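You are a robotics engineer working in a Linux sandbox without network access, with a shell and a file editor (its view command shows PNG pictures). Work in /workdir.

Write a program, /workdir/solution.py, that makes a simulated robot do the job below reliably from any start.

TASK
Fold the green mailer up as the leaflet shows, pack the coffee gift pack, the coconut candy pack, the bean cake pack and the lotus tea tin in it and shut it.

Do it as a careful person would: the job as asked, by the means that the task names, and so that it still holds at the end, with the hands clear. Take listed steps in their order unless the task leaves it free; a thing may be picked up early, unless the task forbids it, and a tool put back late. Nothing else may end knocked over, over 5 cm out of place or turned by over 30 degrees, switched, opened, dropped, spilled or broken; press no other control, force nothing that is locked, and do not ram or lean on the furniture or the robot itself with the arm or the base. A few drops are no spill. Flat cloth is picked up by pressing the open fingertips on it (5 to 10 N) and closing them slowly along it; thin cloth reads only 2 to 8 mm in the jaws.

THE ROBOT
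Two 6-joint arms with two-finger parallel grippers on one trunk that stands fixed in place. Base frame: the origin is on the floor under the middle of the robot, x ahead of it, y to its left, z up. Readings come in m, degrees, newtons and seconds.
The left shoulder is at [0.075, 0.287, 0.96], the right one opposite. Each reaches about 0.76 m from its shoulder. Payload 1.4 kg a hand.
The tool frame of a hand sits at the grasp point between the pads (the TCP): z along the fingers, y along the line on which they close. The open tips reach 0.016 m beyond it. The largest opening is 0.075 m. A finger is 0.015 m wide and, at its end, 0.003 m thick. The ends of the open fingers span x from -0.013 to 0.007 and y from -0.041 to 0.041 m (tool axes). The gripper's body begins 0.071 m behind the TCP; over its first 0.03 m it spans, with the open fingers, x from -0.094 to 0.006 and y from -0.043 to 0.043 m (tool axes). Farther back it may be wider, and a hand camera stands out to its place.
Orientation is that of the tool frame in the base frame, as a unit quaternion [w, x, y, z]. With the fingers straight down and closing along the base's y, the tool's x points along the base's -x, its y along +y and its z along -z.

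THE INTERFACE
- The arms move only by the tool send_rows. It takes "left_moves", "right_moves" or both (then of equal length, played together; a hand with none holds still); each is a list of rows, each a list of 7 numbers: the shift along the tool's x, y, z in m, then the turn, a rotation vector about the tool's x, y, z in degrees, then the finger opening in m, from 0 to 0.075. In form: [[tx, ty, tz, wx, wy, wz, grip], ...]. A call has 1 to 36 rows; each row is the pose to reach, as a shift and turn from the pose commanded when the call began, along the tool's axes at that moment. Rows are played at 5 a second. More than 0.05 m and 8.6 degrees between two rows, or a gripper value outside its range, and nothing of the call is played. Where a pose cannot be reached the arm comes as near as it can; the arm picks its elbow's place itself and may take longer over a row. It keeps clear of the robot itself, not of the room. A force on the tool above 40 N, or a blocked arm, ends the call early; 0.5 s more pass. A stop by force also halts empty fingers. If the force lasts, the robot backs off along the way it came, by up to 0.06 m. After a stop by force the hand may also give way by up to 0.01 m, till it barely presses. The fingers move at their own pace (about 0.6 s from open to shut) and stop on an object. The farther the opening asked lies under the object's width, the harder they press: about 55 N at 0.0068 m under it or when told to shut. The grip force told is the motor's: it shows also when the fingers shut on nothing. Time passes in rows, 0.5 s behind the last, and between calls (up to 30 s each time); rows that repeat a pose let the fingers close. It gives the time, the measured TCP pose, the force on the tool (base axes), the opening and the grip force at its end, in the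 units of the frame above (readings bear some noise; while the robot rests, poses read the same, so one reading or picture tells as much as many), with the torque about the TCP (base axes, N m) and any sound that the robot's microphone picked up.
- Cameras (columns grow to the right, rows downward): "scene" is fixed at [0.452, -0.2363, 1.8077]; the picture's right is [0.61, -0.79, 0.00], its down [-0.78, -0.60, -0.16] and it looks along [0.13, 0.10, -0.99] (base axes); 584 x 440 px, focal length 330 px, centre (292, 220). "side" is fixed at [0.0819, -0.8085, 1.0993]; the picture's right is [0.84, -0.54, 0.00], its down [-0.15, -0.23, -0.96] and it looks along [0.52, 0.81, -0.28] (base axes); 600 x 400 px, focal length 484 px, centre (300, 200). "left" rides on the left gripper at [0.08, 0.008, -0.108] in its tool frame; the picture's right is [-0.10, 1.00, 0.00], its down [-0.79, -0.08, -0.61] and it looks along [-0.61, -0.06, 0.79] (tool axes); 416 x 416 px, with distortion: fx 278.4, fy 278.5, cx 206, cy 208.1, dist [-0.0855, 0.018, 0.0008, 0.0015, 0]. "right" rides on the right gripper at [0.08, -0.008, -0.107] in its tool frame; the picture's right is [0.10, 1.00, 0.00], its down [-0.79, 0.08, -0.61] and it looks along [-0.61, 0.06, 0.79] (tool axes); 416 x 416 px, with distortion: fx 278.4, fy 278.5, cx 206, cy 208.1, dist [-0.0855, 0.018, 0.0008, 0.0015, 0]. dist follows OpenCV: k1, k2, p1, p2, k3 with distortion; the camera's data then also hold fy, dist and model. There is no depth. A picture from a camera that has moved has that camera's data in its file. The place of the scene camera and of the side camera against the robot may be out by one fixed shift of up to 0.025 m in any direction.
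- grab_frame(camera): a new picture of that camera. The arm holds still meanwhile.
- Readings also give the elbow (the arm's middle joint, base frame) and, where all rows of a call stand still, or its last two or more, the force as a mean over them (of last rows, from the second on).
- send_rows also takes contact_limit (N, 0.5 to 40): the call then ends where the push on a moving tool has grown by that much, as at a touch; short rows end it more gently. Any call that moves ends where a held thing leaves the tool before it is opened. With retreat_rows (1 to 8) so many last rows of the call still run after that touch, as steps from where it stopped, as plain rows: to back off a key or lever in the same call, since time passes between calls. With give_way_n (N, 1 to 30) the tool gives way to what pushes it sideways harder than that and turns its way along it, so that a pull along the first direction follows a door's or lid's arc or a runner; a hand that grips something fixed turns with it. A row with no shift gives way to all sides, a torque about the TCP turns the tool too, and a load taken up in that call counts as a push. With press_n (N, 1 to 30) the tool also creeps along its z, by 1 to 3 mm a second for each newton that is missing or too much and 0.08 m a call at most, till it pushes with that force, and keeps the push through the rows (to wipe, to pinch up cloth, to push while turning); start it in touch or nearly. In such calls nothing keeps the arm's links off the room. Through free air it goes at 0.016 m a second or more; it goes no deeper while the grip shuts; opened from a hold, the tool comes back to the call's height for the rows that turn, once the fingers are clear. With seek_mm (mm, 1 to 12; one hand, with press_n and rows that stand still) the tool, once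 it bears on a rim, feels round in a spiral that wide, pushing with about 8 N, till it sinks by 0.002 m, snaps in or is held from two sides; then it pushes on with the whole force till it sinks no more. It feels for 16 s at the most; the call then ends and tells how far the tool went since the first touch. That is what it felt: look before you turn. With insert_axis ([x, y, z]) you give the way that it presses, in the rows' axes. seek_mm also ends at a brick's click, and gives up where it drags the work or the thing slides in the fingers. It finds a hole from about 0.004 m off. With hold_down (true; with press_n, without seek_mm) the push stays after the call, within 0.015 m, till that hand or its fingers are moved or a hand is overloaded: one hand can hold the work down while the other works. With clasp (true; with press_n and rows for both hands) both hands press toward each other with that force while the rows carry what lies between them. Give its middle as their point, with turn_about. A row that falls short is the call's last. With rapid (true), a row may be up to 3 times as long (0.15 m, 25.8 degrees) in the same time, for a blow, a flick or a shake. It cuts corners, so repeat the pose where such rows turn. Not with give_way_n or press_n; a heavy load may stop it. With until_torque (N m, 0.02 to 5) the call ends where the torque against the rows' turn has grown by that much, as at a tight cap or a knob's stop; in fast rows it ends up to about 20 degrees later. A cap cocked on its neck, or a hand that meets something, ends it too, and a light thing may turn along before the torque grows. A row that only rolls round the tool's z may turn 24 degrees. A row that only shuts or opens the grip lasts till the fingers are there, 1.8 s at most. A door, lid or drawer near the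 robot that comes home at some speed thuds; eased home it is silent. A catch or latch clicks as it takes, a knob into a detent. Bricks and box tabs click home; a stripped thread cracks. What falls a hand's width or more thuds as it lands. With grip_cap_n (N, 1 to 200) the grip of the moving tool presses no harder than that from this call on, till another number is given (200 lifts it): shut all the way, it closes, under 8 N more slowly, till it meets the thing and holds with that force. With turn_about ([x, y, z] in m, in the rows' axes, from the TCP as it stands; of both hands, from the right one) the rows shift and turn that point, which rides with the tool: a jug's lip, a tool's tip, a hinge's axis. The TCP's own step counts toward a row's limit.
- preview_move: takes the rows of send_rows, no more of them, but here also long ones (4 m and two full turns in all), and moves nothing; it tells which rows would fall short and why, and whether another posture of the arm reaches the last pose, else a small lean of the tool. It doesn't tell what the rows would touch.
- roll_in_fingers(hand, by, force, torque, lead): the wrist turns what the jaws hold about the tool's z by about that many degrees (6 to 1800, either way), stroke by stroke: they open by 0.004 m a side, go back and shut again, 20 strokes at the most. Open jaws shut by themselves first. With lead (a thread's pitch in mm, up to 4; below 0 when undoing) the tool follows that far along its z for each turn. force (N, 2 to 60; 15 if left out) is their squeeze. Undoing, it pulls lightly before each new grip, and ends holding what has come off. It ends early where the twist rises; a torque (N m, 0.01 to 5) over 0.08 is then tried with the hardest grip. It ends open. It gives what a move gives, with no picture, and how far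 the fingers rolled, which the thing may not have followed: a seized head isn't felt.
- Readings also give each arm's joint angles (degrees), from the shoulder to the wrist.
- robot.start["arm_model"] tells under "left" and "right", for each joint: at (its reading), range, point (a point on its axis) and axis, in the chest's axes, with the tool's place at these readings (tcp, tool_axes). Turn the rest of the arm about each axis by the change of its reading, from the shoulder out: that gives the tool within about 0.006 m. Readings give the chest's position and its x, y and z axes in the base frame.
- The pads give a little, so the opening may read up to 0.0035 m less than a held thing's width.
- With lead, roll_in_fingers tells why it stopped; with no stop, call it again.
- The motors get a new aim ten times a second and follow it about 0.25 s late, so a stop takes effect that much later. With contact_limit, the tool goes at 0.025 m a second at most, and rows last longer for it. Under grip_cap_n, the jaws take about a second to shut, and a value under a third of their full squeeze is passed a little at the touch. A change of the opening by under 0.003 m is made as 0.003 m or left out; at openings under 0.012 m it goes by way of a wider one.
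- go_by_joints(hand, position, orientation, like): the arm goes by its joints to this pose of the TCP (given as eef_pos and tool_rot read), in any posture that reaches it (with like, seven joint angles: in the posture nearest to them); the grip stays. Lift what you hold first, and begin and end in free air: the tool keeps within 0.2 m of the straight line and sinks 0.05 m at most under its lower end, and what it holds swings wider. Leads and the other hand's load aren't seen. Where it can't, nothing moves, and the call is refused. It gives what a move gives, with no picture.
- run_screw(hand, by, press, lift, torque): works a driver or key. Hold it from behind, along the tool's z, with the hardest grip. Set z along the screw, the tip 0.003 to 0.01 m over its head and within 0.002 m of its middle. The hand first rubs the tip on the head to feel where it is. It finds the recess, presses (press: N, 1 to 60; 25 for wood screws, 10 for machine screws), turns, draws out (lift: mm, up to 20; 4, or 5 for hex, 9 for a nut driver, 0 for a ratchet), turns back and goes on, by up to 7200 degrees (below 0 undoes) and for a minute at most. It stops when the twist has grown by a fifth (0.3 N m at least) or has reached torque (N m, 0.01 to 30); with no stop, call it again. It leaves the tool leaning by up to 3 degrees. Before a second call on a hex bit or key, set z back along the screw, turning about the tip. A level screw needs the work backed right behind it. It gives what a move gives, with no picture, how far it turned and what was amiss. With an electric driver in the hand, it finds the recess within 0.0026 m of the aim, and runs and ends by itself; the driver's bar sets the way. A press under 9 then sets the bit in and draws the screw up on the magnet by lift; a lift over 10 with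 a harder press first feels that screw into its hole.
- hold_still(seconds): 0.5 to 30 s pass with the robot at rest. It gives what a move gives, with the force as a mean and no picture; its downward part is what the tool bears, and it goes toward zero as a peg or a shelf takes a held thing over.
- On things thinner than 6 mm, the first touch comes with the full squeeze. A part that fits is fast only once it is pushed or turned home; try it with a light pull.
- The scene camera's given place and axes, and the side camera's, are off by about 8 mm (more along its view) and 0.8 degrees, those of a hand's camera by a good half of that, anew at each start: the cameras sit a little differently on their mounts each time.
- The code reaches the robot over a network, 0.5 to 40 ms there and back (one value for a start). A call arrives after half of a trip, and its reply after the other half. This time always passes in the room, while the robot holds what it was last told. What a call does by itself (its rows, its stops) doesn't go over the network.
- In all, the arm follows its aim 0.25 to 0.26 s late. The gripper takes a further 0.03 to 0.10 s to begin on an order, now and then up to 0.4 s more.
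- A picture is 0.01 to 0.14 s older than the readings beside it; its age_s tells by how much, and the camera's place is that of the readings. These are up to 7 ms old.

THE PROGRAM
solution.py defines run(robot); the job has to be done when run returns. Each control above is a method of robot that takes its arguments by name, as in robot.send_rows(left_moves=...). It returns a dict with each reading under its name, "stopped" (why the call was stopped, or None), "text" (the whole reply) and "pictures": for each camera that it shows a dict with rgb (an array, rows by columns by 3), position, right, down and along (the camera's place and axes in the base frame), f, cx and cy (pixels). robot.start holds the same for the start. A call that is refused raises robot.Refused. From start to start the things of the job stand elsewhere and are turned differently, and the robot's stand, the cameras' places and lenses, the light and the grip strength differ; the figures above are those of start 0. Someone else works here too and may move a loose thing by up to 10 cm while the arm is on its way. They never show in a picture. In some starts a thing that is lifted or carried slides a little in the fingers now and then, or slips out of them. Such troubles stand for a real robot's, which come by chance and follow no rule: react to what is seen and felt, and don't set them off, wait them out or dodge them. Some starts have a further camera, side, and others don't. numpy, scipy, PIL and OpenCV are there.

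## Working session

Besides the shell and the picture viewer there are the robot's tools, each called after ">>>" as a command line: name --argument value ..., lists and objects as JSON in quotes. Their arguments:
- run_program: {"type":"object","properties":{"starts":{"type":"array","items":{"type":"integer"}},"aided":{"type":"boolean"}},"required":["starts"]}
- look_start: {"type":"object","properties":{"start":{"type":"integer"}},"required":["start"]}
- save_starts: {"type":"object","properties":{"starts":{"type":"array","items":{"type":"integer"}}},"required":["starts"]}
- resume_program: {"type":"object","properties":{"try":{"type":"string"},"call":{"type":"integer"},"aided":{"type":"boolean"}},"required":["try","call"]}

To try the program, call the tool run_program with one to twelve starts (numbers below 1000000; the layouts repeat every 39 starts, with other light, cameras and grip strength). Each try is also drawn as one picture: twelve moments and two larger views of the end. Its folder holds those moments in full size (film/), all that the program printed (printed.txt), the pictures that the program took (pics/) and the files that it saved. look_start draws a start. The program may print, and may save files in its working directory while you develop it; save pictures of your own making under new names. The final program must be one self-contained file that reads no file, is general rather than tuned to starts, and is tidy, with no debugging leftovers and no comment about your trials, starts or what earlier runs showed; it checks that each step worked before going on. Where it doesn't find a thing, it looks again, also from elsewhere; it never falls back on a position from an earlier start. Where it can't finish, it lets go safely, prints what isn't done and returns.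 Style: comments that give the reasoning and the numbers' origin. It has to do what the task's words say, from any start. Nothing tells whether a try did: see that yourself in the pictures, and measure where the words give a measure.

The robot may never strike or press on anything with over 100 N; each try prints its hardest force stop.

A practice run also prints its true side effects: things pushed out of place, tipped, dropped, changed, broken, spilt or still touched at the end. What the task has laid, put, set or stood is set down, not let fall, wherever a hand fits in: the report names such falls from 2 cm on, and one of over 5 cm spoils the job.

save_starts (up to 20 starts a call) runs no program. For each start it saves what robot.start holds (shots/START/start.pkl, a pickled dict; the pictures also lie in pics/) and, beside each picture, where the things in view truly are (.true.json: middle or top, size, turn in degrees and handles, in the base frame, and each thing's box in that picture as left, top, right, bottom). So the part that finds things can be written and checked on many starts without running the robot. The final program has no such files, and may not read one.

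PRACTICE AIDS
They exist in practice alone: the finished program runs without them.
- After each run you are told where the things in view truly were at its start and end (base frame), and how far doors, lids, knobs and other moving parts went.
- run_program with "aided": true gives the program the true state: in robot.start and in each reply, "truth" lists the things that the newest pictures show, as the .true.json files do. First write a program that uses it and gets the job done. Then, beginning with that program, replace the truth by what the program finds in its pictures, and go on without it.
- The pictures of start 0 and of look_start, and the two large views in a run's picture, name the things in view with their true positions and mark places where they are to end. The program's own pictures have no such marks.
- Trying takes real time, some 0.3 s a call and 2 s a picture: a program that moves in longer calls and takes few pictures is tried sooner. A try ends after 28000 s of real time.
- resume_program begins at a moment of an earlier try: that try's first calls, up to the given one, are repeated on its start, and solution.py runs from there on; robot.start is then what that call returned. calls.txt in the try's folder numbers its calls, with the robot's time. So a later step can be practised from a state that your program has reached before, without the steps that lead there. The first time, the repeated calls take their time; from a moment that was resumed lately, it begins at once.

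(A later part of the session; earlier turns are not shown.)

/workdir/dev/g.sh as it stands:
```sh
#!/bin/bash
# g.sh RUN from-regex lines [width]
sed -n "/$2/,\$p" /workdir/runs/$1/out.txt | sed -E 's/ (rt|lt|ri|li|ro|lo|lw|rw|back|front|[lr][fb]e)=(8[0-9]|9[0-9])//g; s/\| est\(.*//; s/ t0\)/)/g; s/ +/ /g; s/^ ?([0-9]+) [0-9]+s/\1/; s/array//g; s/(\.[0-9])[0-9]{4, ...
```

```bash
cd /workdir && cat src/f_fold.py
```

```text
# ---------------------------------------------------------------- folding

EARS = {(side, end): f'{side} {name} ear' for side in SIGN for end, name in ((1, 'back'), (-1, 'front'))}


class Half:
    """Steps are written for the mailer's left half, worked by the left hand while the right one
    holds; this mirrors them for the other half."""

    def __init__(self, body, side):
        self.body, self.side, self.s = body, side, SIGN[side]
        self.worker, self.holder = body.arms[side], body.other(side)

    def aim(self, p, attitude, gap=0.0, force=(0, 0, 0), finger=0):
        """An aim in the mailer's frame. `finger` 1 or -1 picks the pad on that side of the tool's y."""
        place, mirror = self.body.mailer.place, np.array([1, self.s, 1])
        R = attitude if isinstance(attitude, np.ndarray) else lean(*attitude)
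        R = place[:3, :3] @ (R * np.outer(mirror, mirror))
        return Aim(apply(place, mirror * p), R, gap, place[:3, :3] @ (mirror * force),
                   TIP + (0, self.s * finger * gap / 2, 0))

    def reached(self, arm):
        """Where the point that an arm last aimed with now is, in the mailer's frame."""
        return apply(inverse(self.body.mailer.place), arm.here(arm.aim.tip).p) * (1, self.s, 1)

    def move(self, work=None, hold=None, **how):
        ways = {arm.side: way for arm, way in ((self.worker, work), (self.holder, hold)) if way}
        return self.body.move(**ways, **how)

    def travel(self, work=None, hold=None):
        for arm, aim in ((self.holder, hold), (self.worker, work)):
            if aim and not self.body.travel(**{arm.side: aim}):
                return False
        return True


def observe(body, **spreads):
    """Brings the mailer's place, and the creases named with their spreads, up to date by the scene
    camera. False if the picture shows it nowhere as expected."""
    picture = body.look('scene')
    fit = Fit([picture], body.mailer, place=(6, 2), folds=spreads)
    if not agrees(fit, 60):
        again = Fit([picture], search(picture, body.mailer, 130, range(-40, 41, 3)), place=(6, 2), folds=spreads)
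        fit = max(fit, again, key=merit)
    log('observe', fit.matched, fit.denied, '%.0f' % apart(fit.mailer.place, body.mailer.place))
    if merit(fit) > 15:
        body.mailer = fit.mailer
    return merit(fit) > 15


def confirm(body, complaint, before, after):
    """Takes on the creases `after`, unless card still shows where only those `before` would have it."""
    picture = body.look('scene')
    old, new = (picture.silhouette(body.mailer.but(folds)) for folds in (before, after))
    vacated = picture.evidence[old > cv2.dilate(new, np.ones((7, 7)))]
    log('confirm', complaint, (vacated > 0).sum(), (vacated < 0).sum(), vacated.size)
    if (vacated > 0).sum() > 60 + 2 * (vacated < 0).sum():
        raise Failed(complaint)
    body.mailer = body.mailer.but(after)


def survey(body):
    """Pictures of the box from the scene camera and from both hands, held before its front corners.
    From above alone, upright walls do not show well."""
    for side in SIGN:
        park(body, side)
    pictures = [body.look('scene')]
    for side, s in SIGN.items():
        views = [viewing(apply(body.mailer.place, (10, 0, 70)), lean(s * toward, 30, s * toward), distance)
                 for toward, distance in ((-55, 420), (-70, 420), (-45, 380), (-80, 380))]
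        with contextlib.suppress(Failed):       # a view that is out of reach is done without
            if body.travel(rest=1, **{side: body.arms[side].easiest(views)}):
                pictures.append(body.look(side))
    keep(body, pictures)
    return pictures


def recognise(body, guesses=(), **spreads):
    """Fits the mailer to a survey, starting from what is expected and from these other guesses at its creases."""
    pictures = survey(body)
    fits = [Fit(pictures, body.mailer, place=(6, 2), folds=spreads)]
    for reach, turns in ((45, range(-9, 10, 3)), (150, range(-45, 46, 3))):
        fits += [Fit(pictures, search(pictures[0], body.mailer.but(guess), reach, turns), place=(6, 2), folds=spreads)
                 for guess in ({}, *guesses)]
        if merit(max(fits, key=merit)) > 0:
            break
    best = max(fits, key=merit)
    if merit(fits[0]) > 0.9 * merit(best):      # a surprise needs clear evidence
        best = fits[0]
    log('fits', *['%s:%d/%d' % (','.join('%.0f' % f.mailer.folds[k] for k in spreads), f.matched, f.denied) for f in fits[:9]])
    if best.matched < 150 + 1.5 * best.denied:
        raise Failed('the mailer is nowhere to be seen in a shape that can be worked on')
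    body.mailer = best.mailer
    return best


def see_wings(body, fit):
    body.mailer.folds.update({side + ' wing': flap_angle(fit, side + ' wing')[0] for side in SIGN})


def withdraw(body):
    """Takes the force off the hands, sets down what they carry, lets go and parks them."""
    for side, arm in body.arms.items():
        arm.exact = False
        with contextlib.suppress(Failed):       # at the end of its reach a hand can still go by its joints
            here = arm.here()
            if np.linalg.norm(here.p - parking(side).p) > 60:
                body.move(**{side: [here]})
                if arm.gap_command == 0 and arm.gap > 30:
                    body.move(step=10, options={'contact_limit': 8}, **{side: [here.but((TABLE + 10 - here.p[2]) * UP)]})
                loose = arm.here().but(gap=min(OPEN, arm.gap + 16))
                body.move(options={'grip_cap_n': 200}, rest=3, **{side: [loose]})
                body.move(**{side: [loose.but(15 * UP - 45 * loose.R[:, 2])]})
    for side in SIGN:
        park(body, side)


def touch_down(aim, force):
    """Aims that bring a fingertip down on a spot and load it. The last millimetres go slowly,
    since a quicker landing is read as a blow."""
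    return [aim.but((0, 0, z)) for z in (8, 4.5, 2, 0)] + [aim.but(force=(0, 0, -1.5)), aim.but(force=(0, 0, -force))]


def drag(body, target):
    """Presses on two spots of the blank and drags them by up to 80 mm toward their places at the target."""
    start = body.mailer.place
    for x, tilt in itertools.product((np.clip(420 - start[0, 3], 0, 150), -40, -85), (32, 45)):
        spots = {side: np.array([x, 75 * s, CARD + 1]) for side, s in SIGN.items()}
        share = min(1, 80 / max(np.linalg.norm(apply(target, p) - apply(start, p)) for p in spots.values()))
        goal, ways = part_way(start, target, share), {}
        for side, p in spots.items():
            # Card grips the table about as well as the fingertips grip card: it follows by 70 %.
            way = apply(goal, p) - apply(start, p)
            way = way / 0.7 + 4 * unit(way)
            first = Aim(apply(start, p) - 0.15 * way, lean(-90 * SIGN[side], tilt, 0), 0)
            last, pull = first.but(way), 2.5 * (unit(way) - UP)
            ways[side] = [first.but(25 * UP), *touch_down(first, 2.5), first.but(force=pull), last.but(force=pull),
                          last.but(force=-2.5 * UP), last, last.but(25 * UP)]
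        if all(body.arms[side].solve(aim)[2] > 1 for side, way in ways.items() for aim in way):
            break
    for side, way in ways.items():
        body.travel(**{side: way[0]})
    if (body.move(**{side: way[1:-5] for side, way in ways.items()})
            and body.move(step=12, **{side: way[-5:-2] for side, way in ways.items()})):
        body.mailer.place = goal
    body.move(**{side: way[-2:] for side, way in ways.items()})


def square_up(body, target):
    for _ in range(8):
        off = inverse(target) @ body.mailer.place
        if abs(yaw_of(off)) < 2.5 and np.abs(off[:2, 3]).max() < 9:
            return
        drag(body, target)
        observe(body)
        check('slid')
    raise Failed('the blank does not slide square')


def press(half, p, attitude, gap=0.0, force=12):
    """The holding hand pins the card to the table with its fingertips."""
    spot = half.aim((*p, CARD + 1), attitude, gap)
    half.travel(hold=spot.but((0, 0, 28)))
    half.move(hold=touch_down(spot, force))


def let_go(half, away=(0, 0, 30)):
    light = half.holder.aim.but(force=(0, 0, 0))
    away = half.aim(away, (0, 0, 0)).p - half.body.mailer.place[:3, 3]
    half.move(hold=[light.but(force=-2 * UP), light, light.but(10 * UP), light.but(away)], step=25)


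def catch_edge(half, x, y, attitude, gap, push):
    """Nothing gets under a flap that lies flat on the table. So a finger is pressed against its cut
    edge, from outside along y, and takes it up by friction. Returns the finger's y and z at the touch."""
    def pad(y, z, inward=0.0, up=0.0):
        return half.aim((x, y, z), attitude, gap, (0, -inward, up), 1)

    half.travel(pad(y + 10, 30))
    half.move([pad(y + 10, z) for z in (9, 6, 4, 2)] + [pad(y + 10, 2, 0, -1)], rest=1)
    low = half.reached(half.worker)[2]
    # A tip that slides quickly over the table rises and misses the edge; one that starts up quickly loses it.
    half.move([pad(y + 9, low, 0, -1.5), pad(y + 2, low, 2, -1.5), pad(y, low, 4, -1.5), pad(y, low, push + 1, -1.5)],
              step=1.3, rest=1)
    y = half.reached(half.worker)[1]
    half.move([pad(y, low, push)], rest=1)
    half.move([pad(y, low + 5, push, 0.3)], step=1.25)
    check('edge y %.1f z %.1f' % (y, low))
    return y, low


def lift_wing(half):
    """Bends the lid's wing up far enough for its crease to keep a bend."""
    attitude, radius = (-13, 35, 0), 140 - WING_Y
    y, low = catch_edge(half, 180, 140, attitude, 60, 6)
    half.move([half.aim((180, y - radius + radius * cos(a), low + radius * sin(a)), attitude, 60,
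                        rot_x(0.6 * a) @ (0, -6, 1), 1) for a in range(10, 43, 4)], step=5)
    y, z = half.reached(half.worker)[1:]
    half.move([half.worker.aim.but(force=(0, 0, 0))]
              + [half.aim(p, attitude, 60, finger=1) for p in ((180, y + 15, z + 5), (180, 155, z + 15))], step=12)


def between(table, at):
    """Reads a row of numbers off a table {key: row} between its keys."""
    return tuple(np.interp(at, list(table), column) for column in zip(*table.values()))


def fork(half, angle, gap, finger=1, radius=110, y=75, force=(0, 0), at=None):
    """The working hand round the lid from its side. Finger 1 is the one behind the lid; the
    force is given toward the robot and downward."""
    roll, rise = between({0: (0, -10), 20: (5, -6), 50: (35, 5), 70: (62, 15), 85: (85, 20), 115: (115, 24),
                          135: (135, 30)}, angle)
    R = rot_y(-roll) @ rot_z(-rise) @ lean(-90, np.interp(angle, (0, 20, 50, 80), (66, 75, 82, 90)), 0)
    lid = rot_y(-angle)
    p = np.array([WALL_X, y, CARD / 2]) + lid @ (radius, 0, -finger * CARD / 2)
    return half.aim(p if at is None else at, R, gap, (-force[0], 0, -force[1]), finger)


def scoop_lid(half):
    """Gets a finger under the flat lid, by way of its wing, while the other hand pins the floor."""
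    press(half, (180, -40), (25, 35, 20), force=9)
    lift_wing(half)
    let_go(half)
    check('wing')
    press(half, (-10, -30), (30, 38, 60), force=10)
    half.travel(fork(half, 0, OPEN, at=(178, 160, 30)))
    half.move([fork(half, 0, OPEN, at=(178, y, z)) for y, z in ((155, 9), (150, 5.5), (145, 3.5))], step=12)
    half.move([fork(half, 0, OPEN, at=p) for p in ((178, 110, 3.5), (172, 75, 5))], step=6)
    check('under')


def raise_lid(half):
    """Brings the lid and the back wall upright from wherever they stand; the hand stays round the lid."""
    folds = half.body.mailer.folds
    first = 0 if folds['back'] < 15 else min(85, round(folds['back']))
    if first == 0:
        scoop_lid(half)
    else:
        if folds['front'] < 35:
            press(half, (-10, -30), (30, 38, 60), force=10)
        half.travel(fork(half, first, 60, 0, y=165))
        half.move([fork(half, first, 60, 0)])
    half.move([fork(half, a, np.interp(a, (20, 80), (OPEN, 20))) for a in (*range(first + 5, 90, 5), 90)], step=15)
    check('raised')
    confirm(half.body, 'the lid was not caught', {'back': 0}, {'back': 88, 'lid': 0})


def facing(forward, tilt):
    """Jaws that close along x, the fingertips swung forward and toward the middle; the camera is outside."""
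    return rot_y(-forward) @ lean(-90, tilt, -90)


def pinch(half, angle, gap=0, push=0, rise=28, y=72, radius=112):
    """The working hand square on the lid. It pushes along the lid, whose crease would buckle otherwise."""
    along = rot_y(-angle) @ (1, 0, 0)
    return half.aim((WALL_X, y, CARD / 2) + radius * along, rot_y(-angle) @ rot_z(-rise) @ lean(-90, 90, 0), gap, -push * along)


# A wall springs back by 40 % of its fold, so it has to go to 150 degrees to stay upright. From
# 135 on its ears bear on the side flaps. Angles, and the N mm they took in pressing trials:
OVER_FOLD = ((138, 330), (143, 600), (147, 950), (151, 1350))


def crease_back_wall(half):
    """Rolls the lid over with the far hand; the near one, which can push harder, presses the wall."""
    body, near = half.body, Half(half.body, half.holder.side)
    half.move([pinch(half, 90, 20)])
    half.move([pinch(half, 90)], rest=2)
    half.move([pinch(half, 90, push=6)])
    if half.holder.aim.force.any():
        let_go(half, (-20, -40, 50))
    park(body, near.side)
    rolled = [pinch(half, a).but(force=-6 * UP) for a in range(90, 136, 5)]
    half.move(rolled, step=15, rest=1)
    body.mailer.folds['back'] = 135
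    observe(body, back=3, lid=3)
    check('over')

    def on(angle, force=0.0, off=0.0):
        p = (WALL_X, 20, CARD / 2) + rot_y(-angle) @ (50, 0, -4.5 - off)
        return near.aim(p, facing(0, 22), 0, rot_y(-angle - 6) @ UP * force)

    near.travel(on(133, 0, 30))
    near.move([on(133, 0, 4), on(134, 2)], step=5)
    for angle, torque in OVER_FOLD:
        near.move([on(angle + 2, torque / 50)], step=3, rest=2)
        check('press %d' % angle)
    near.move([on(146, 10), on(138, 3), on(133, 0, 8), on(133, 0, 40)], step=10)
    near.move([near.worker.aim.but((0, -20 * half.s, 40))])
    park(body, near.side)
    half.move([aim.but(force=-2 * UP) for aim in rolled[::-1]], step=15)
    half.move([pinch(half, 90), pinch(half, 90, 25)], rest=2)
    body.mailer.folds['back'] = 88
    observe(body, back=4, lid=3)
    check('back')
    if body.mailer.folds['back'] < 74:
        raise Failed('the back wall does not stay up')


def front_grip(near, tilt, angle, gap=0, radius=44, down=0):
    """Jaws on the front wall, which stands at this angle to the table while the floor is tilted."""
    p = (WALL_X, 20, CARD / 2) + rot_y(tilt) @ (-2 * WALL_X, 0, 0) + rot_y(angle) @ (-radius, 0, 0)
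    return near.aim(p, facing(90 - angle, 22), gap, -down * UP)


def lift_front_wall(half):
    """The front wall lies flat and nothing gets under it. But with the back wall set, laying the lid
    back tips the floor up, and the near hand can pinch the front wall in the air. It then sets the
    box down at its station with that wall upright."""
    body, near = half.body, Half(half.body, half.holder.side)
    folds, tilt = body.mailer.folds, 0
    bent = folds['front'] if folds['front'] > 15 else 0
    half.move([pinch(half, 75, 25, rise=20)], step=10)
    if bent < 45:
        half.move([fork(half, a, 25, -1) for a in range(65, 24, -5)], step=10, rest=1)
        confirm(body, 'the floor does not tip up', {'back': 25}, {'floor': 56, 'back': 72, 'lid': 0})
        observe(body, floor=8, back=8, lid=2)
        tilt = body.mailer.folds['floor']
        check('tipped %.0f' % tilt)
    slope = tilt + bent
    seized = [front_grip(near, tilt, slope, gap, radius).but(R=front_grip(near, tilt, max(64, slope)).R)
              for gap, radius in ((OPEN, 95), (OPEN, 44), (0, 44))]
    near.travel(seized[0])
    near.move(seized[1:2], rest=1)
    near.move(seized[2:], rest=3)
    check('gripped')
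    if tilt:
        body.mailer.place = body.station
        lowering = ((0.8 * tilt, 66, 35), (0.6 * tilt, 68, 45), (0.45 * tilt, 72, 55), (0.27 * tilt, 76, 65), (8, 80, 72))
        near.move([front_grip(near, t, a) for t, a, _ in lowering], [fork(half, lid, 25, 0) for _, _, lid in lowering], step=12)
    near.move([front_grip(near, tilt and 3, 82), front_grip(near, 0, 85), front_grip(near, 0, 90, down=5)],
              [pinch(half, 75, 25, rise=20)], step=4, rest=1)
    body.mailer.folds.update(floor=0, back=78)
    body.mailer.place = body.mailer.place @ pose((near.reached(near.worker)[0] + WALL_X, 0, 0))
    check('landed')
    confirm(body, 'the front wall was not caught', {'front': 0}, {'front': 90})


def crease_front_wall(half):
    """The near hand, which has the wall in its jaws, presses it over; the far one holds the box by the lid."""
    near = Half(half.body, half.holder.side)
    radius = near.reached(near.worker)[2] - CARD / 2
    half.move([pinch(half, 75, rise=20)], rest=2)
    half.move([pinch(half, 75, push=7, rise=20)])
    near.move([front_grip(near, 0, a, 0, radius, 4) for a in (96, 102, 107)], step=6, rest=1)
    check('rolled')

    def on(angle, force, forward=0, gap=40, off=0):
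        """The pad that is nearer the robot, on the wall's outer face."""
        p = (-WALL_X, 20, CARD / 2) + rot_y(angle) @ (-radius - 2, 0, -CARD / 2 - off)
        return near.aim(p, facing(forward, 22), gap, rot_y(angle + 5) @ UP * force, -1)

    near.move([on(107, 4, -17, 0), on(112, 4.5, -16, 10), on(118, 5, -13, 22), on(126, 5, -8), on(134, 5.5)], step=3, rest=1)
    check('opened')
    for angle, torque in OVER_FOLD:
        near.move([on(angle + 2, torque / radius)], step=3, rest=2)
        check('press %d' % angle)
    near.move([on(146, 10), on(138, 4), on(125, 2), on(110, 1, gap=60), on(90, 0, gap=60, off=12)], step=10)
    near.move([near.worker.aim.but((0, 0, 45))])
    # Tipping the box has bent the back wall back by some degrees; going to 108 undoes that.
    half.move([pinch(half, a, rise=rise).but(force=-down * UP) for a, rise, down in
               ((76, 20, 5), (90, 24, 6), (100, 28, 6), (108, 28, 6))], step=12, rest=1)
    check('reset')
    half.move([pinch(half, 97).but(force=-2 * UP), pinch(half, 87, rise=20), pinch(half, 87, 50, rise=20)], rest=1)
    half.move([pinch(half, 87, 50, rise=20, y=165)])
    # Pressed on the side flaps, the ears have kept a slight bend outward.
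    half.body.mailer.folds.update({name: -5 if end > 0 else -12 for (_, end), name in EARS.items()}, front=85, back=84)


def wall_grip(half, gap=0, down=0, z=38, tilt=0):
    """The holding hand on the top of the front wall; `tilt` tips the box about its back edge."""
    p = (WALL_X, -55, 0) + rot_y(tilt) @ (-2 * WALL_X, 0, z)
    return half.aim(p, rot_y(tilt - 2) @ lean(90, 46, 90), gap, -down * UP)


def hold_wall(half, down=10):
    """Pinched and pressed down, the box can neither slide nor turn."""
    half.travel(hold=wall_grip(half, 50, z=85))
    half.move(hold=[wall_grip(half, 50)])
    half.move(hold=[wall_grip(half)], rest=2)
    half.move(hold=[wall_grip(half, down=down)])


def release_wall(half):
    light = half.holder.aim.but(force=(0, 0, 0))
    half.move(hold=[light])
    half.move(hold=[light.but(gap=40)], rest=1)
    half.move(hold=[light.but((0, -20 * half.s, 55), gap=40)])


def slide_box(body, place, slack=22):
    """Draws the box by its front wall to this place if it is farther off, with the hand on the side it has to go to."""
    for _ in range(3):
        off = inverse(place) @ body.mailer.place
        if np.abs(off[:2, 3]).max() < slack and abs(yaw_of(off)) < slack / 3:
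            return
        half = Half(body, 'left' if off[1, 3] > 0 else 'right')
        hold_wall(half, 0)
        body.mailer.place = place
        half.move(hold=[wall_grip(half)], step=12, swing=3, rest=1)
        release_wall(half)
        recognise(body, lid=3)
        check('middle')
    raise Failed('the box does not slide to where it can be worked on')


def fold_ear(half, end):
    """Sweeps the ear at the front (end -1) or back (1) in, and on to 168 degrees; it springs back to 88.
    The fingertips stay low, where they hardly tilt the wall; at the back less so, since a wall that
    leans lifts its ear."""
    name = EARS[half.side, end]

    def behind(angle, push=0.0, z=15 if end < 0 else 22, off=0, attitude=None):
        along, normal = np.array([-end * sin(angle), cos(angle), 0]), np.array([-end * cos(angle), -sin(angle), 0])
        p = (end * WALL_X, EAR_Y, z) + np.interp(angle, (20, 90), (41, 36)) * along - (4.5 + 2 * sin(angle) ** 2 + off) * normal
        forward = np.interp(angle, (0, 170), (14, -8)) if end < 0 else 25
        return half.aim(p, attitude or facing(forward, 38), 0, push * normal)

    if end < 0:
        half.travel(behind(-35, z=65))
        half.move([behind(-35)], step=15)
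        first = -30
    else:
        # The lid's wing hangs over this ear: a flatter hand has to bring it out from under it first.
        def flat(angle, push=0.0):
            return behind(angle, push, attitude=(np.interp(angle, (20, 85), (-84, -66)), 52, np.interp(angle, (20, 85), (0, 24))))
        out = np.array([0, 35 * half.s, 10])
        half.travel(flat(-35).but(out))
        half.move([flat(-35)], step=15)
        half.move([flat(a, np.interp(a, (0, 30), (0, 1.5))) for a in (*range(-30, 101, 10), 105)], step=8, rest=1)
        check('stroke')
        half.move([flat(50), flat(50).but(2 * out)], step=20)
        half.body.mailer.folds[name] = 55
        half.travel(behind(38, z=32).but(out))
        half.move([behind(38).but(out / 2), behind(42)], step=12)
        first = 50
    half.move([behind(a, np.interp(a, (0, 30), (0, 1.5))) for a in (*range(first, 161, 10), 168)], step=8, rest=1)
    check('ear')
    half.move([behind(a, off=3) for a in range(150, 89, -20)] + [behind(105, off=22, z=40).but((-end * 10, 0, 0))], step=15)
    half.body.mailer.folds[name] = 88
    if end > 0:     # the stroke has leant the back wall outward
        half.body.mailer.folds.update(back=72, lid=0)


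def sideways(angle, rise=22):
    """Jaws round a panel that leans this far toward the robot, with the hand beside the box."""
    return rot_y(-90 - angle) @ rot_z(-rise) @ lean(-90, 90, 0)


def against(half, aims, **how):
    """The holding hand answers the working hand's sideways push, so the box stays where it is."""
    grip = half.holder.aim
    return half.move(aims, [grip.but(force=(*-aim.force[:2], grip.force[2])) for aim in aims], **how)


def flatten_wing(half):
    """Bends a wing back that stands forward, where the side flap and the goods would catch on it."""
    def before(angle, push=0.0, out=0):
        along, normal = np.array([-sin(angle), cos(angle), 0]), np.array([cos(angle), sin(angle), 0])
        return half.aim((WALL_X, WING_Y + out, 108) + 37 * along - 5 * normal, sideways(0), 0, push * normal)

    folds, grip = half.body.mailer.folds, half.holder.aim
    bent = round(folds[half.side + ' wing'])
    if bent > 3:
        last = -20 - bent // 2
        half.travel(before(bent + 25).but(-45 * before(0).R[:, 2]))
        half.move([before(bent + 25)], step=15)
        against(half, [before(a, np.interp(a, (bent - 15, bent), (2.4, 0))) for a in (*range(bent + 10, last, -10), last)],
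                step=6, rest=1)
        check('wing back')
        half.move([before(-5), before(15), before(15, out=45)], [grip], step=12)
        folds[half.side + ' wing'] = 0


def side_jaws(half, y, z, tilt, gap=0.0, force=(0, 0), forward=15):
    """The tip of the inner finger at a side wall; the hand leans forward too, to stay clear of the lid."""
    return half.aim((-20, y, z), rot_y(-forward) @ lean(-90, tilt, 0), gap, (0, *force), -1)


def raise_side(half, hold):
    """Tipping the box takes the flat side flap off the table, so the fingers can get under it.
    hold(tilt, down) is the aim of the other hand, which has the box in its jaws."""
    def under(angle, radius=None):
        radius = radius or np.interp(angle, (34, 90), (102, 106))
        return side_jaws(half, SIDE_Y + radius * cos(angle) + 4 * sin(angle), radius * sin(angle) + 1,
                         np.interp(angle, (20, 90), (45, 30)), force=(-0.6 * sin(angle), 0.6 * cos(angle)))

    outer = half.side + ' outer'
    if half.body.mailer.folds[outer] > 20:      # it has been up before and stands off the table
        half.travel(side_jaws(half, 235, 40, 60))
        half.move([side_jaws(half, 200, 14, 62), under(18, 50).but(R=side_jaws(half, 0, 0, 62).R)], [hold(0, 10)], step=10)
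        half.move([under(a, 50) for a in range(45, 91, 9)] + [under(90, 66)], step=8)
        return
    half.travel(side_jaws(half, 243, 30, 45))
    half.move(hold=[hold(0, 0)])
    half.move([side_jaws(half, 238, 8, 47)], [hold(t, 0) for t in (5, 10, 15)], step=10, rest=1)
    check('tipped')
    half.move([side_jaws(half, 216, 7, 47), under(9), under(14)], step=6)
    check('under')
    half.move([under(18), under(22), under(26)], [hold(t, 0) for t in (10, 5, 0)], step=10)
    half.move(hold=[hold(0, 10)])
    half.move([under(a) for a in range(34, 91, 8)], step=12)
    check('%s up' % half.side)
    confirm(half.body, f'the {half.side} side flap was not caught', {outer: 0}, {outer: 90})


# How a side wall and its ears stand once the tabs are in their slots.
LOCKED = {'outer': 89.5, 'top': 81, 'inner': 98.5, 'front ear': 89.5, 'back ear': 89.5}


def roll_side(half):
    """Rolls the inner wall over the ears and works its tabs into their slots, till they click."""
    def over(angle):
        """The inner wall is this far from upright. The outer finger stays behind the outer wall."""
        radius, tilt = np.interp(angle, (0, 90), (42, 36)), np.interp(angle, (90, 120, 145, 160), (30, 20, 10, 0))
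        normal = np.array([-cos(angle), -sin(angle)])
        y, z = (np.interp(angle, (0, 110), (SIDE_Y, 96.5)), 60) + radius * np.array([-sin(angle), cos(angle)]) - 3 * normal
        outside = SIDE_Y + np.interp(angle, (0, 40, 110, 160), (2, 12, 12, 4))
        force = np.interp(angle, (60, 120), (1.3, 2.5)) * normal * (angle < 100, 1)
        return side_jaws(half, y, z, tilt, max(0, outside - y) / cos(tilt), force, np.interp(angle, (100, 160), (15, 25)))

    def jaws(y, z, tilt, gap=0.0, down=0):
        return side_jaws(half, y, z, tilt, gap, (0, -down), 25)

    half.move([over(a) for a in range(10, 161, 10)], step=7)
    check('%s over' % half.side)
    # The tabs now stand on the floor, 20 degrees short. To pass over it the inner wall must rise by
    # 3 mm, and then sink by as much into the slots. Shut jaws that roll shift it against the outer wall so.
    clicks, firm, full = half.body.clicks, {'grip_cap_n': 25}, {'grip_cap_n': 200}
    for _ in range(3):
        half.move([jaws(82, 30, -20, 34)], swing=4, rest=1, options=full)
        half.move([jaws(84, 30, -20)], rest=3, options=firm)
        half.move([jaws(90, 31, -10), jaws(94, 31, 0), jaws(95, 31, 4)], swing=3, rest=1)
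        check('rolled gap %.1f' % half.worker.gap)
        if half.worker.gap < 12:
            half.move([jaws(93, 31, 2, 13)], rest=1, options=full)
            half.move([jaws(94, 31, 2)], rest=3, options=firm)
            half.move([jaws(95, 29, -20, down=4)], swing=3, rest=2)
            check('down gap %.1f' % half.worker.gap)
        if half.body.clicks > clicks:
            break
    half.move([jaws(80, 31, 0, 40)], rest=1, options=full)
    half.move([jaws(80, 85, 0, 40)])
    check('side')
    half.body.mailer.folds.update({f'{half.side} {name}': angle for name, angle in LOCKED.items()}, front=89.5, back=89.5)
    if half.body.clicks == clicks:
        raise Failed(f'the tabs of the {half.side} side do not click')
    half.body.locked.add(half.side)


def fold_side(half):
    """The first side is folded while the other hand holds the lid upright: a back wall that leans
    lifts its ear into the way. After that the finished side keeps the wall up."""
    other = Half(half.body, half.holder.side)

    def by_lid(tilt, down, gap=0, y=72):
        return pinch(other, np.interp(tilt, (0, 5, 15), (90, 71, 60)), gap, down, rise=14, y=y)

    if half.body.locked:
        hold_wall(half)
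        flatten_wing(half)
        raise_side(half, lambda tilt, down: wall_grip(half, 0, down, tilt=tilt))
        roll_side(half)
        release_wall(half)
        return
    other.travel(by_lid(3, 0, 50, 165))
    other.move([by_lid(3, 0, 50)])
    other.move([by_lid(3, 0)], rest=2)
    half.body.mailer.folds['back'] = 88
    if half.body.mailer.folds[half.side + ' wing'] > 3:
        other.move([by_lid(0, 8)])
        flatten_wing(half)
    raise_side(half, by_lid)
    roll_side(half)
    other.move([by_lid(0, 0), by_lid(1, 0), by_lid(1, 0, 50)], rest=1)
    other.move([by_lid(1, 0, 50, 165)])
    check('first side')
```

```bash
cd /workdir && dev/g.sh 097_start34 'left over' 50 230 | head -70; ls runs/097_start34; cat dev/sab.py
```

```text
397 left over | l[-16 76 31] r[ 59 -74 112] | rw=4 li=55 lid=1 lw=-2 box(403 36 0 y-1) 
SETBACK sabotage left over
fits -3:648/137 -3:655/140 -3:654/173 -3:666/193 -4:795/83 -3:655/140 -2:354/501 -3:477/348 31:558/254
422 left over | l[-12 90 58] r[ 59 -70 116] | rw=4 li=25 lo=42 lw=-2 lid=3 box(402 35 0 y-2) 
426 rolled gap 2.4 | l[-20 99 39] r[ 58 -71 117] | rw=4 li=47 lo=9 lt=108 lid=2 lw=-2 box(402 35 0 y-2) 
430 down gap 9.9 | l[-18 106 33] r[ 57 -71 117] | rw=5 li=47 lid=2 lw=-2 box(400 33 1 y-1) 
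434 rolled gap 2.6 | l[-22 96 35] r[ 57 -71 117] | rw=5 lo=15 li=25 lt=62 lid=2 lw=-2 box(400 33 0 y-1) 
438 down gap 10.1 | l[-23 111 29] r[ 57 -71 117] | lfe=77 rw=5 lo=15 li=25 lt=62 lid=2 lw=-2 box(399 33 0 y-1) 
442 rolled gap 2.6 | l[-18 97 35] r[ 57 -71 117] | rw=5 lo=15 li=25 lt=62 lid=2 lw=-2 box(400 33 0 y-1) 
446 down gap 9.9 | l[-23 111 31] r[ 56 -71 117] | lfe=76 rw=5 lo=15 li=25 lt=62 lid=2 lw=-2 box(399 33 0 y-1) 
449 side | l[-21 80 85] r[ 56 -71 117] | rw=4 li=25 lw=-2 lid=2 lo=15 lt=62 tf=-1 box(401 34 1 y-2) 
SETBACK the tabs of the left side do not click
fits -6:669/135 -6:668/135 -5:741/124 -6:711/139 -6:676/149 -6:668/135 -6:498/256 -6:467/341 31:501/319
473 tipped | l[-18 239 8] r[111 -72 97] | rw=4 lt=62 li=25 tf=-1 lo=15 back=74 box(403 36 14 y-2 t14) 
475 under | l[-21 202 29] r[112 -72 97] | rw=4 lt=62 li=25 lo=15 tf=-1 back=74 box(403 36 14 y-3 t14) 
479 left up | l[-20 106 108] r[ 57 -72 113] | rw=3 lw=-2 li=25 lid=1 lt=62 lo=15 tf=-1 box(400 35 1 y-3) 
confirm the left side flap was not caught 104 198 720
482 left over | l[-23 84 25] r[ 57 -72 113] | rw=3 lo=14 li=24 lt=56 lid=1 lw=-2 box(400 35 1 y-3) 
486 rolled gap 2.6 | l[-21 96 35] r[ 56 -72 113] | rw=5 lo=15 li=24 lt=56 lid=1 lw=-2 box(398 34 0 y-1) 
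490 down gap 10.1 | l[-23 110 30] r[ 56 -72 113] | lfe=77 rw=5 lo=15 li=24 lt=56 lid=1 lw=-2 box(397 33 0 y-1) 
494 rolled gap 2.6 | l[-20 95 34] r[ 56 -72 113] | rw=5 lo=15 li=24 lt=56 lid=1 lw=-2 box(397 34 0 y-1) 
498 down gap 10.3 | l[-23 109 29] r[ 56 -72 113] | lfe=77 rw=5 lo=15 li=24 lt=56 lid=1 lw=-2 box(397 33 1 y-1) 
502 rolled gap 2.9 | l[-19 95 35] r[ 56 -72 113] | rw=5 lo=15 li=24 lt=56 lid=1 lw=-2 box(397 33 0 y-1) 
506 down gap 10.3 | l[-23 110 29] r[ 56 -72 113] | lfe=76 rw=5 lo=15 li=24 lt=56 lid=1 lw=-2 box(396 33 0 y-1) 
509 side | l[-21 78 83] r[ 56 -72 113] | rw=4 li=24 lw=-2 lid=1 lo=15 lt=56 tf=-1 box(398 34 1 y-2) 
SETBACK the tabs of the left side do not click
fits -6:655/141 -6:652/140 -5:718/114 -6:723/125 -6:679/199 -6:652/140 -6:508/254 -6:456/337 31:500/331
 achieve(b,*step);G['show goods']=i>=4
 File "solution.py", line 2261, in achieve
 raise Failed('the step does not work out')
<run_path>.Failed: the step does not work out

end: calls 526 pics 135 clock 867.8 real 1542
calls.txt
film
film.png
out.txt
pics
printed.txt
solution.py
state_1.pkl
state_2.pkl
survey_072.pkl
survey_130.pkl
survey_196.pkl
survey_260.pkl
survey_276.pkl
survey_307.pkl
survey_348.pkl
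survey_375.pkl
survey_414.pkl
survey_466.pkl
survey_526.pkl
def hook(b):
    real = globals()['check']; todo = list(TAGS if isinstance(TAGS[0], str) else TAGS[variant(KEY) % len(TAGS)])
    def check2(tag='', *a):
        real(tag, *a)
        if todo and re.match(todo[0], tag):
            todo.pop(0); raise Failed('sabotage ' + tag)
    globals()['check'] = check2
```

```bash
cd /workdir && cat src/c_body.py
```

```text
# ---------------------------------------------------------------- moving

# Stiffness of the joints in N m / rad, found by pressing on the table. A push is made by
# commanding each joint beyond its place by torque / stiffness.
STIFFNESS = np.array([80.0, 80.0, 80.0, 10.0, 10.0, 10.0])
# An arm counts as blocked when it trails its command by some 100 mm, which limits a push.
MOST_GIVE = 80.0
# Each joint rests this far short of its command (friction; for the first also play in the gear).
LAG = np.radians([0.25, 0.38, 0.27, 0.24, 0.25, 0.22])
PLAY = np.radians([0.13, 0, 0, 0, 0, 0])
# How far the links give under load unseen by the motors, per N m; fitted to hand-camera pictures.
FLEX = np.radians([0.0, 0.05, 0.08, 0.4, 1.0, 0.0])
# The same fit puts the shoulders this far off their nominal place (mm, then radians).
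USUAL_SEAT = np.array([3.0, 1.0, -3.0, 0.0, -0.0213, 0.0])
TIP = np.array([0.0, 0.0, 16.0])
OPEN = 75.0
# Balls (x, y, z, radius in the tool frame) that cover the hand; a finger's y counts from its pad.
FINGER_BALLS = np.array([[0, 1, 11, 6], [-3, 2, 0, 8], [-3, 3, -13, 9], [-19, 3, -14, 10], [-7, 7, -32, 13],
                         [-35, 7, -34, 14], [-58, 10, -52, 16], [-10, 10, -52, 16]], float)
HAND_BALLS = np.array([[x, y, -80, 27] for x in (-16, -44, -72) for y in (-22, 22)]
                      + [[-44, 0, -120, 35], [-44, 0, -166, 35], [88, 0, -122, 20], [50, 0, -125, 14],
                         [15, 0, -125, 14]], float)
# The robot's own deck, seen in the scene camera: it reaches out to here and is this high.
DECK_X, DECK_Z = 170.0, 900.0


def ball_gap(a, b):
    return (np.linalg.norm(a[:, None, :3] - b[None, :, :3], axis=2) - a[:, None, 3] - b[None, :, 3]).min()


def deck_gap(balls):
    return (np.hypot(np.maximum(balls[:, 0] - DECK_X, 0), np.maximum(balls[:, 2] - DECK_Z, 0)) - balls[:, 3]).min()


class Aim:
    """A wish for one hand: its point `tip` at p, turned to R, pushing with `force`."""

    def __init__(self, p, R, gap, force=(0, 0, 0), tip=TIP):
        self.p, self.R, self.gap = np.array(p, float), R, float(gap)
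        self.force, self.tip = np.array(force, float), np.array(tip, float)

    def tool(self):
        return pose(self.p - self.R @ self.tip, self.R)

    def but(self, shift=(0, 0, 0), **changes):
        new = Aim(self.p + shift, self.R, self.gap, self.force, self.tip)
        for name, value in changes.items():
            setattr(new, name, value if name == 'gap' else np.array(value, float))
        return new

    def toward(self, other, t):
        start = apply(self.tool(), other.tip)
        return Aim(start + t * (other.p - start), self.R @ turn(t * turn_vector(self.R.T @ other.R)),
                   self.gap + t * (other.gap - self.gap), self.force + t * (other.force - self.force), other.tip)


def viewing(point, R, distance):
    """The hand whose camera sees this point in the upper half of its picture, which is free of the fingers."""
    return Aim(point - R @ (distance * unit((-0.38, 0, 1)) + (80, 0, -124)), R, OPEN)


def seat_pose(seat):
    return pose(SHOULDER_Z * UP) @ nudge(seat) @ pose(-SHOULDER_Z * UP)


class Arm:
    """One arm's readings, its last command, and what is known of its errors."""

    def __init__(self, side, reply):
        self.side = side
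        self.seat = seat_pose(USUAL_SEAT)
        self.offsets = np.zeros(6)      # true joint angles less the read ones
        self.mount = np.eye(4)          # how the hand's camera sits off its given place
        self.heading = np.zeros(6)      # the way each joint last turned, -1 to 1
        self.note(reply)
        self.gap_command = min(OPEN, self.gap)
        self.aim = Aim((0, 0, 0), np.eye(3), 0)
        self.lose_track()

    def note(self, reply):
        self.read = pose(np.array(reply[self.side + '_eef_pos']) * 1000,
                         from_quaternion(reply[self.side + '_tool_rot']))
        self.q_read = solve(self.side, self.read)[0]
        self.gap = reply[self.side + '_finger_gap'] * 1000

    def lose_track(self):
        """After a call was cut short, the robot's command is only known to be near the reading."""
        self.command, self.q_motor, self.exact = self.read, self.q_read, False
        self.aim = self.here(self.aim.tip)

    def loaded_joints(self):
        """The read joint angles with the links' give added, but not yet the offsets."""
        weight = torques(self.side, self.q_read, TIP, np.zeros(3))[0]
        return self.q_read + FLEX * (weight - STIFFNESS * (self.q_motor - self.q_read)) - PLAY * self.heading

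    def joints(self):
        return self.loaded_joints() + self.offsets

    def tool(self):
        return self.seat @ forward(self.side, self.joints())

    def here(self, tip=TIP):
        T = self.tool()
        return Aim(apply(T, tip), T[:3, :3], self.gap_command, tip=tip)

    def solve(self, aim):
        """True joint angles for an aim, the motors' angles that bring it about, and the room left."""
        q, room = solve(self.side, inverse(self.seat) @ aim.tool())
        weight, push = torques(self.side, q, aim.tip, aim.force)
        give = np.linalg.norm((forward(self.side, q + push / STIFFNESS) - forward(self.side, q))[:3, 3])
        push = push * MOST_GIVE / max(give, MOST_GIVE)
        motor = q - self.offsets - FLEX * (weight - push) + push / STIFFNESS
        return q, motor, min(room + 3, solve(self.side, forward(self.side, motor))[1])

    def easiest(self, aims):
        """The first of these aims that is well within reach, or else the one nearest to that."""
        return max(aims, key=lambda aim: min(10, self.solve(aim)[2]))

    def eased(self, aim):
        """The aim, with the hand leant about its fingertip by up to 16 degrees if it is out of reach otherwise."""
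        for _ in range(17):
            room = self.solve(aim)[2]
            if room >= 0:
                return aim
            gains = [self.solve(aim.but(R=turn(0.01 * axis) @ aim.R))[2] - room for axis in np.eye(3)]
            aim = aim.but(R=turn(math.radians(1) * unit(gains)) @ aim.R)
        raise Failed(f'the {self.side} hand cannot reach where it is needed')

    def balls(self, q=None, gap=None):
        """Balls that cover the arm from the elbow on."""
        T, axes, joints = chain(self.side, self.joints() if q is None else q)
        finger = FINGER_BALLS + (0, (self.gap if gap is None else gap) / 2, 0, 0)
        hand = np.vstack([finger, finger * (1, -1, 1, 1), HAND_BALLS])
        hand[:, :3] = apply(T, hand[:, :3])
        forearm = [[*(joints[3] + t * (joints[2] - joints[3])), 38] for t in (0, 0.25, 0.5, 0.75, 1)]
        balls = np.vstack([hand, forearm, [*(joints[4] - 55 * axes[4]), 35]])
        balls[:, :3] = apply(self.seat, balls[:, :3])
        return balls

    def track(self, motors, gaps):
        """Rows through these motor angles: split to a row's limits, and ahead by the joints' lag."""
        rows = []
        for motor, gap in zip(motors, gaps):
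            start = self.q_motor
            step = inverse(forward(self.side, start)) @ forward(self.side, motor)
            parts = math.ceil(max(np.linalg.norm(step[:3, 3]) / 38, np.linalg.norm(turn_vector(step[:3, :3])) / 0.11,
                                  1e-6))
            self.heading = np.clip(self.heading + (motor - start) / 0.003, -1, 1)
            rows += [(forward(self.side, start + (motor - start) * (i + 1) / parts + LAG * self.heading), gap)
                     for i in range(parts)]
            self.q_motor = motor
        return rows


class Body:
    """Both arms: turns aims into rows and keeps track of what was commanded."""

    def __init__(self, robot):
        self.robot = robot
        self.arms = {side: Arm(side, robot.start) for side in SIGN}
        self.mailer = None
        self.station = None     # the place where it is worked on
        self.reply = robot.start
        self.clicks = 0
        self.locked = set()     # the sides whose tabs have clicked
        self.carrying = False
        self.picked = set()     # the things that have been in the jaws
        self.redone = []        # a thing's name for each time it was taken up again in the box
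        self.trail = []         # the way that the thing in hand has come
        self.stowed = {}        # where things lie in the box, in its frame
        self.pressed_shut = False
        self.round = self.setbacks = 0      # of the present step: rounds so far, and those that went wrong
        self.scene_mount = np.eye(4)
        self.casts = dict.fromkeys(('scene', 'left', 'right'), (0.0, 0.0, 0.0))

    def look(self, camera):
        data = self.robot.grab_frame(camera=camera)['pictures'][camera]
        if camera == 'scene':
            return Picture(data, given_camera(data) @ self.scene_mount, self.casts[camera], (0.5, 0.02))
        arm = self.arms[camera]
        place = arm.tool() @ inverse(arm.read) @ given_camera(data) @ arm.mount
        return Picture(data, place, self.casts[camera], (1.0, 0.25))

    def other(self, side):
        return self.arms['left' if side == 'right' else 'right']

    def note(self, reply):
        self.reply = reply
        self.clicks += str(reply.get('heard')).count('click')
        for arm in self.arms.values():
            arm.note(reply)

    def play(self, tracks, **options):
        """Plays lists of (pose, gap) commands, one list a hand. False if they were cut short."""
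        count = max(map(len, tracks.values()))
        tracks = {side: track + track[-1:] * (count - len(track)) for side, track in tracks.items()}
        restarts = 0
        while any(tracks.values()):
            moves = {}
            for side, track in tracks.items():
                arm = self.arms[side]
                back = inverse(arm.command)
                moves[side + '_moves'] = [
                    [*map(float, (back @ T)[:3, 3] / 1000), *map(float, np.degrees(turn_vector((back @ T)[:3, :3]))),
                     min(max(gap, 0.0), OPEN) / 1000] for T, gap in track[:36]]
            try:
                self.note(self.robot.send_rows(**moves, **options))
            except self.robot.Refused as refusal:
                for arm in self.arms.values():
                    arm.q_motor, arm.aim = solve(arm.side, arm.command)[0], arm.here()
                raise Failed(f'a move was refused: {refusal}') from None
            for side, track in tracks.items():
                self.arms[side].command, self.arms[side].gap_command = track[:36][-1]
            stop = self.reply['stopped'] or ''
            if 'left the tool' in stop and not self.carrying and restarts < 3:
                # Card that springs from between the fingers counts as a lost load: go on from that row.
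                restarts, row = restarts + 1, int(re.search(r'row (\d+)', stop)[1]) - 1
                for side, arm in self.arms.items():
                    track = tracks.get(side, [(arm.command, arm.gap_command)])
                    goal, gap = track[min(row, len(track) - 1)]
                    arm.command, arm.exact = arm.read, False
                    tracks[side] = [(part_way(arm.read, goal, t), gap) for t in (0.33, 0.67, 1)] + track[row + 1:]
                count = max(map(len, tracks.values()))
                tracks = {side: track + track[-1:] * (count - len(track)) for side, track in tracks.items()}
            elif stop or any('out of reach' in key for key in self.reply):
                for side in SIGN if stop else tracks:   # a stop also takes the push off a hand that holds still
                    self.arms[side].lose_track()
                return False
            else:
                tracks = {side: track[36:] for side, track in tracks.items()}
        return True

    def move(self, step=20.0, swing=7.0, rest=0, options=None, **ways):
        """Moves the hands in straight lines through their aims, by `step` mm or `swing` degrees a row."""
        plans = {}
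        for side, way in ways.items():
            arm, aims = self.arms[side], []
            for goal in way:
                start = aims[-1] if aims else arm.aim
                count = math.ceil(max(np.linalg.norm(goal.p - apply(start.tool(), goal.tip)) / step,
                                      math.degrees(np.linalg.norm(turn_vector(start.R.T @ goal.R))) / swing,
                                      np.linalg.norm(goal.force - start.force) / 8, 1e-6) - 1e-7)
                aims += [start.toward(goal, (i + 1) / count) for i in range(count)]
            aims = list(map(arm.eased, aims))
            plans[side] = [arm.solve(aim)[1] for aim in aims], aims
        return self.follow(plans, rest, options or {})

    def follow(self, plans, rest, options):
        tracks = {}
        for side, (motors, aims) in plans.items():
            rows = self.arms[side].track(motors, [aim.gap for aim in aims])
            tracks[side] = rows + rows[-1:] * rest
            self.arms[side].aim = aims[-1]
        return self.play(tracks, **options)

    def clearance(self, side, q, gap, frames, others):
        """How far an arm at these true joint angles stays from everything it should not touch."""
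        mine = self.arms[side].balls(q, gap)
        centres, radii = mine[:, :3], mine[:, 3]
        gaps = [(centres[:, 2] - radii).min() - TABLE - 10, deck_gap(mine), ball_gap(mine, others) - 15]
        if frames is not None:
            gaps.append((panel_gaps(frames, centres) - radii).min())
        return min(gaps)

    def route(self, side, goal, gap):
        """True joint angles that lead to the goal through free air, by way of random higher
        postures if the direct way is barred. Near both ends only their own clearance is asked."""
        start = self.arms[side].joints()
        frames = self.mailer and np.array(list(self.mailer.frames().values()))
        others = self.other(side).balls()
        ends = [(q, self.clearance(side, q, gap, frames, others)) for q in (start, goal)]

        def free(a, b):
            for t in np.linspace(0, 1, 2 + int(np.abs(b - a).max() / 0.04))[1:]:
                q = a + t * (b - a)
                wanted = min([25.0] + [room - 2 + 25 * np.abs(q - end).max() for end, room in ends])
                if self.clearance(side, q, gap, frames, others) < wanted:
                    return False
            return True

        if free(start, goal):
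            return []
        random = np.random.default_rng(0)
        for attempt in range(400):
            spread = 0.1 + attempt / 400
            stops = []
            for t in ((0.5,), (0.1, 0.9))[attempt % 2]:
                lift = random.uniform(0, spread)
                q = start + (t + random.normal(0, 0.15)) * (goal - start) + random.normal(0, spread / 3, 6)
                stops.append(np.clip(q + lift * np.array([0, -1, 0, 1, 0, 0]), LIMITS[:, 0] + 0.1, LIMITS[:, 1] - 0.1))
            if all(free(a, b) for a, b in zip([start] + stops, stops + [goal])):
                return stops
        raise Failed(f'the {side} hand finds no free way')

    def travel(self, rest=0, **goals):
        """Takes hands through free air to their aims, by the joints."""
        plans = {}
        for side, aim in goals.items():
            arm = self.arms[side]
            aim = arm.eased(aim)
            q, motor, _ = arm.solve(aim)
            stops = [arm.q_motor] + [stop + motor - q for stop in self.route(side, q, aim.gap)] + [motor]
            motors = [a + t * (b - a) for a, b in zip(stops, stops[1:])
                      for t in np.linspace(0, 1, 2 + int(np.abs(b - a).max() / 0.35))[1:]]
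            plans[side] = motors, [aim] * len(motors)
        if not self.follow(plans, rest, {}):
            return False
        for side in goals:
            arm = self.arms[side]
            if not arm.exact:   # rows are relative; only this call takes a pose as it is
                with contextlib.suppress(self.robot.Refused):
                    self.note(self.robot.go_by_joints(hand=side, position=list(map(float, arm.command[:3, 3] / 1000)),
                                                      orientation=to_quaternion(arm.command[:3, :3])))
                    arm.exact = True
        return True
```

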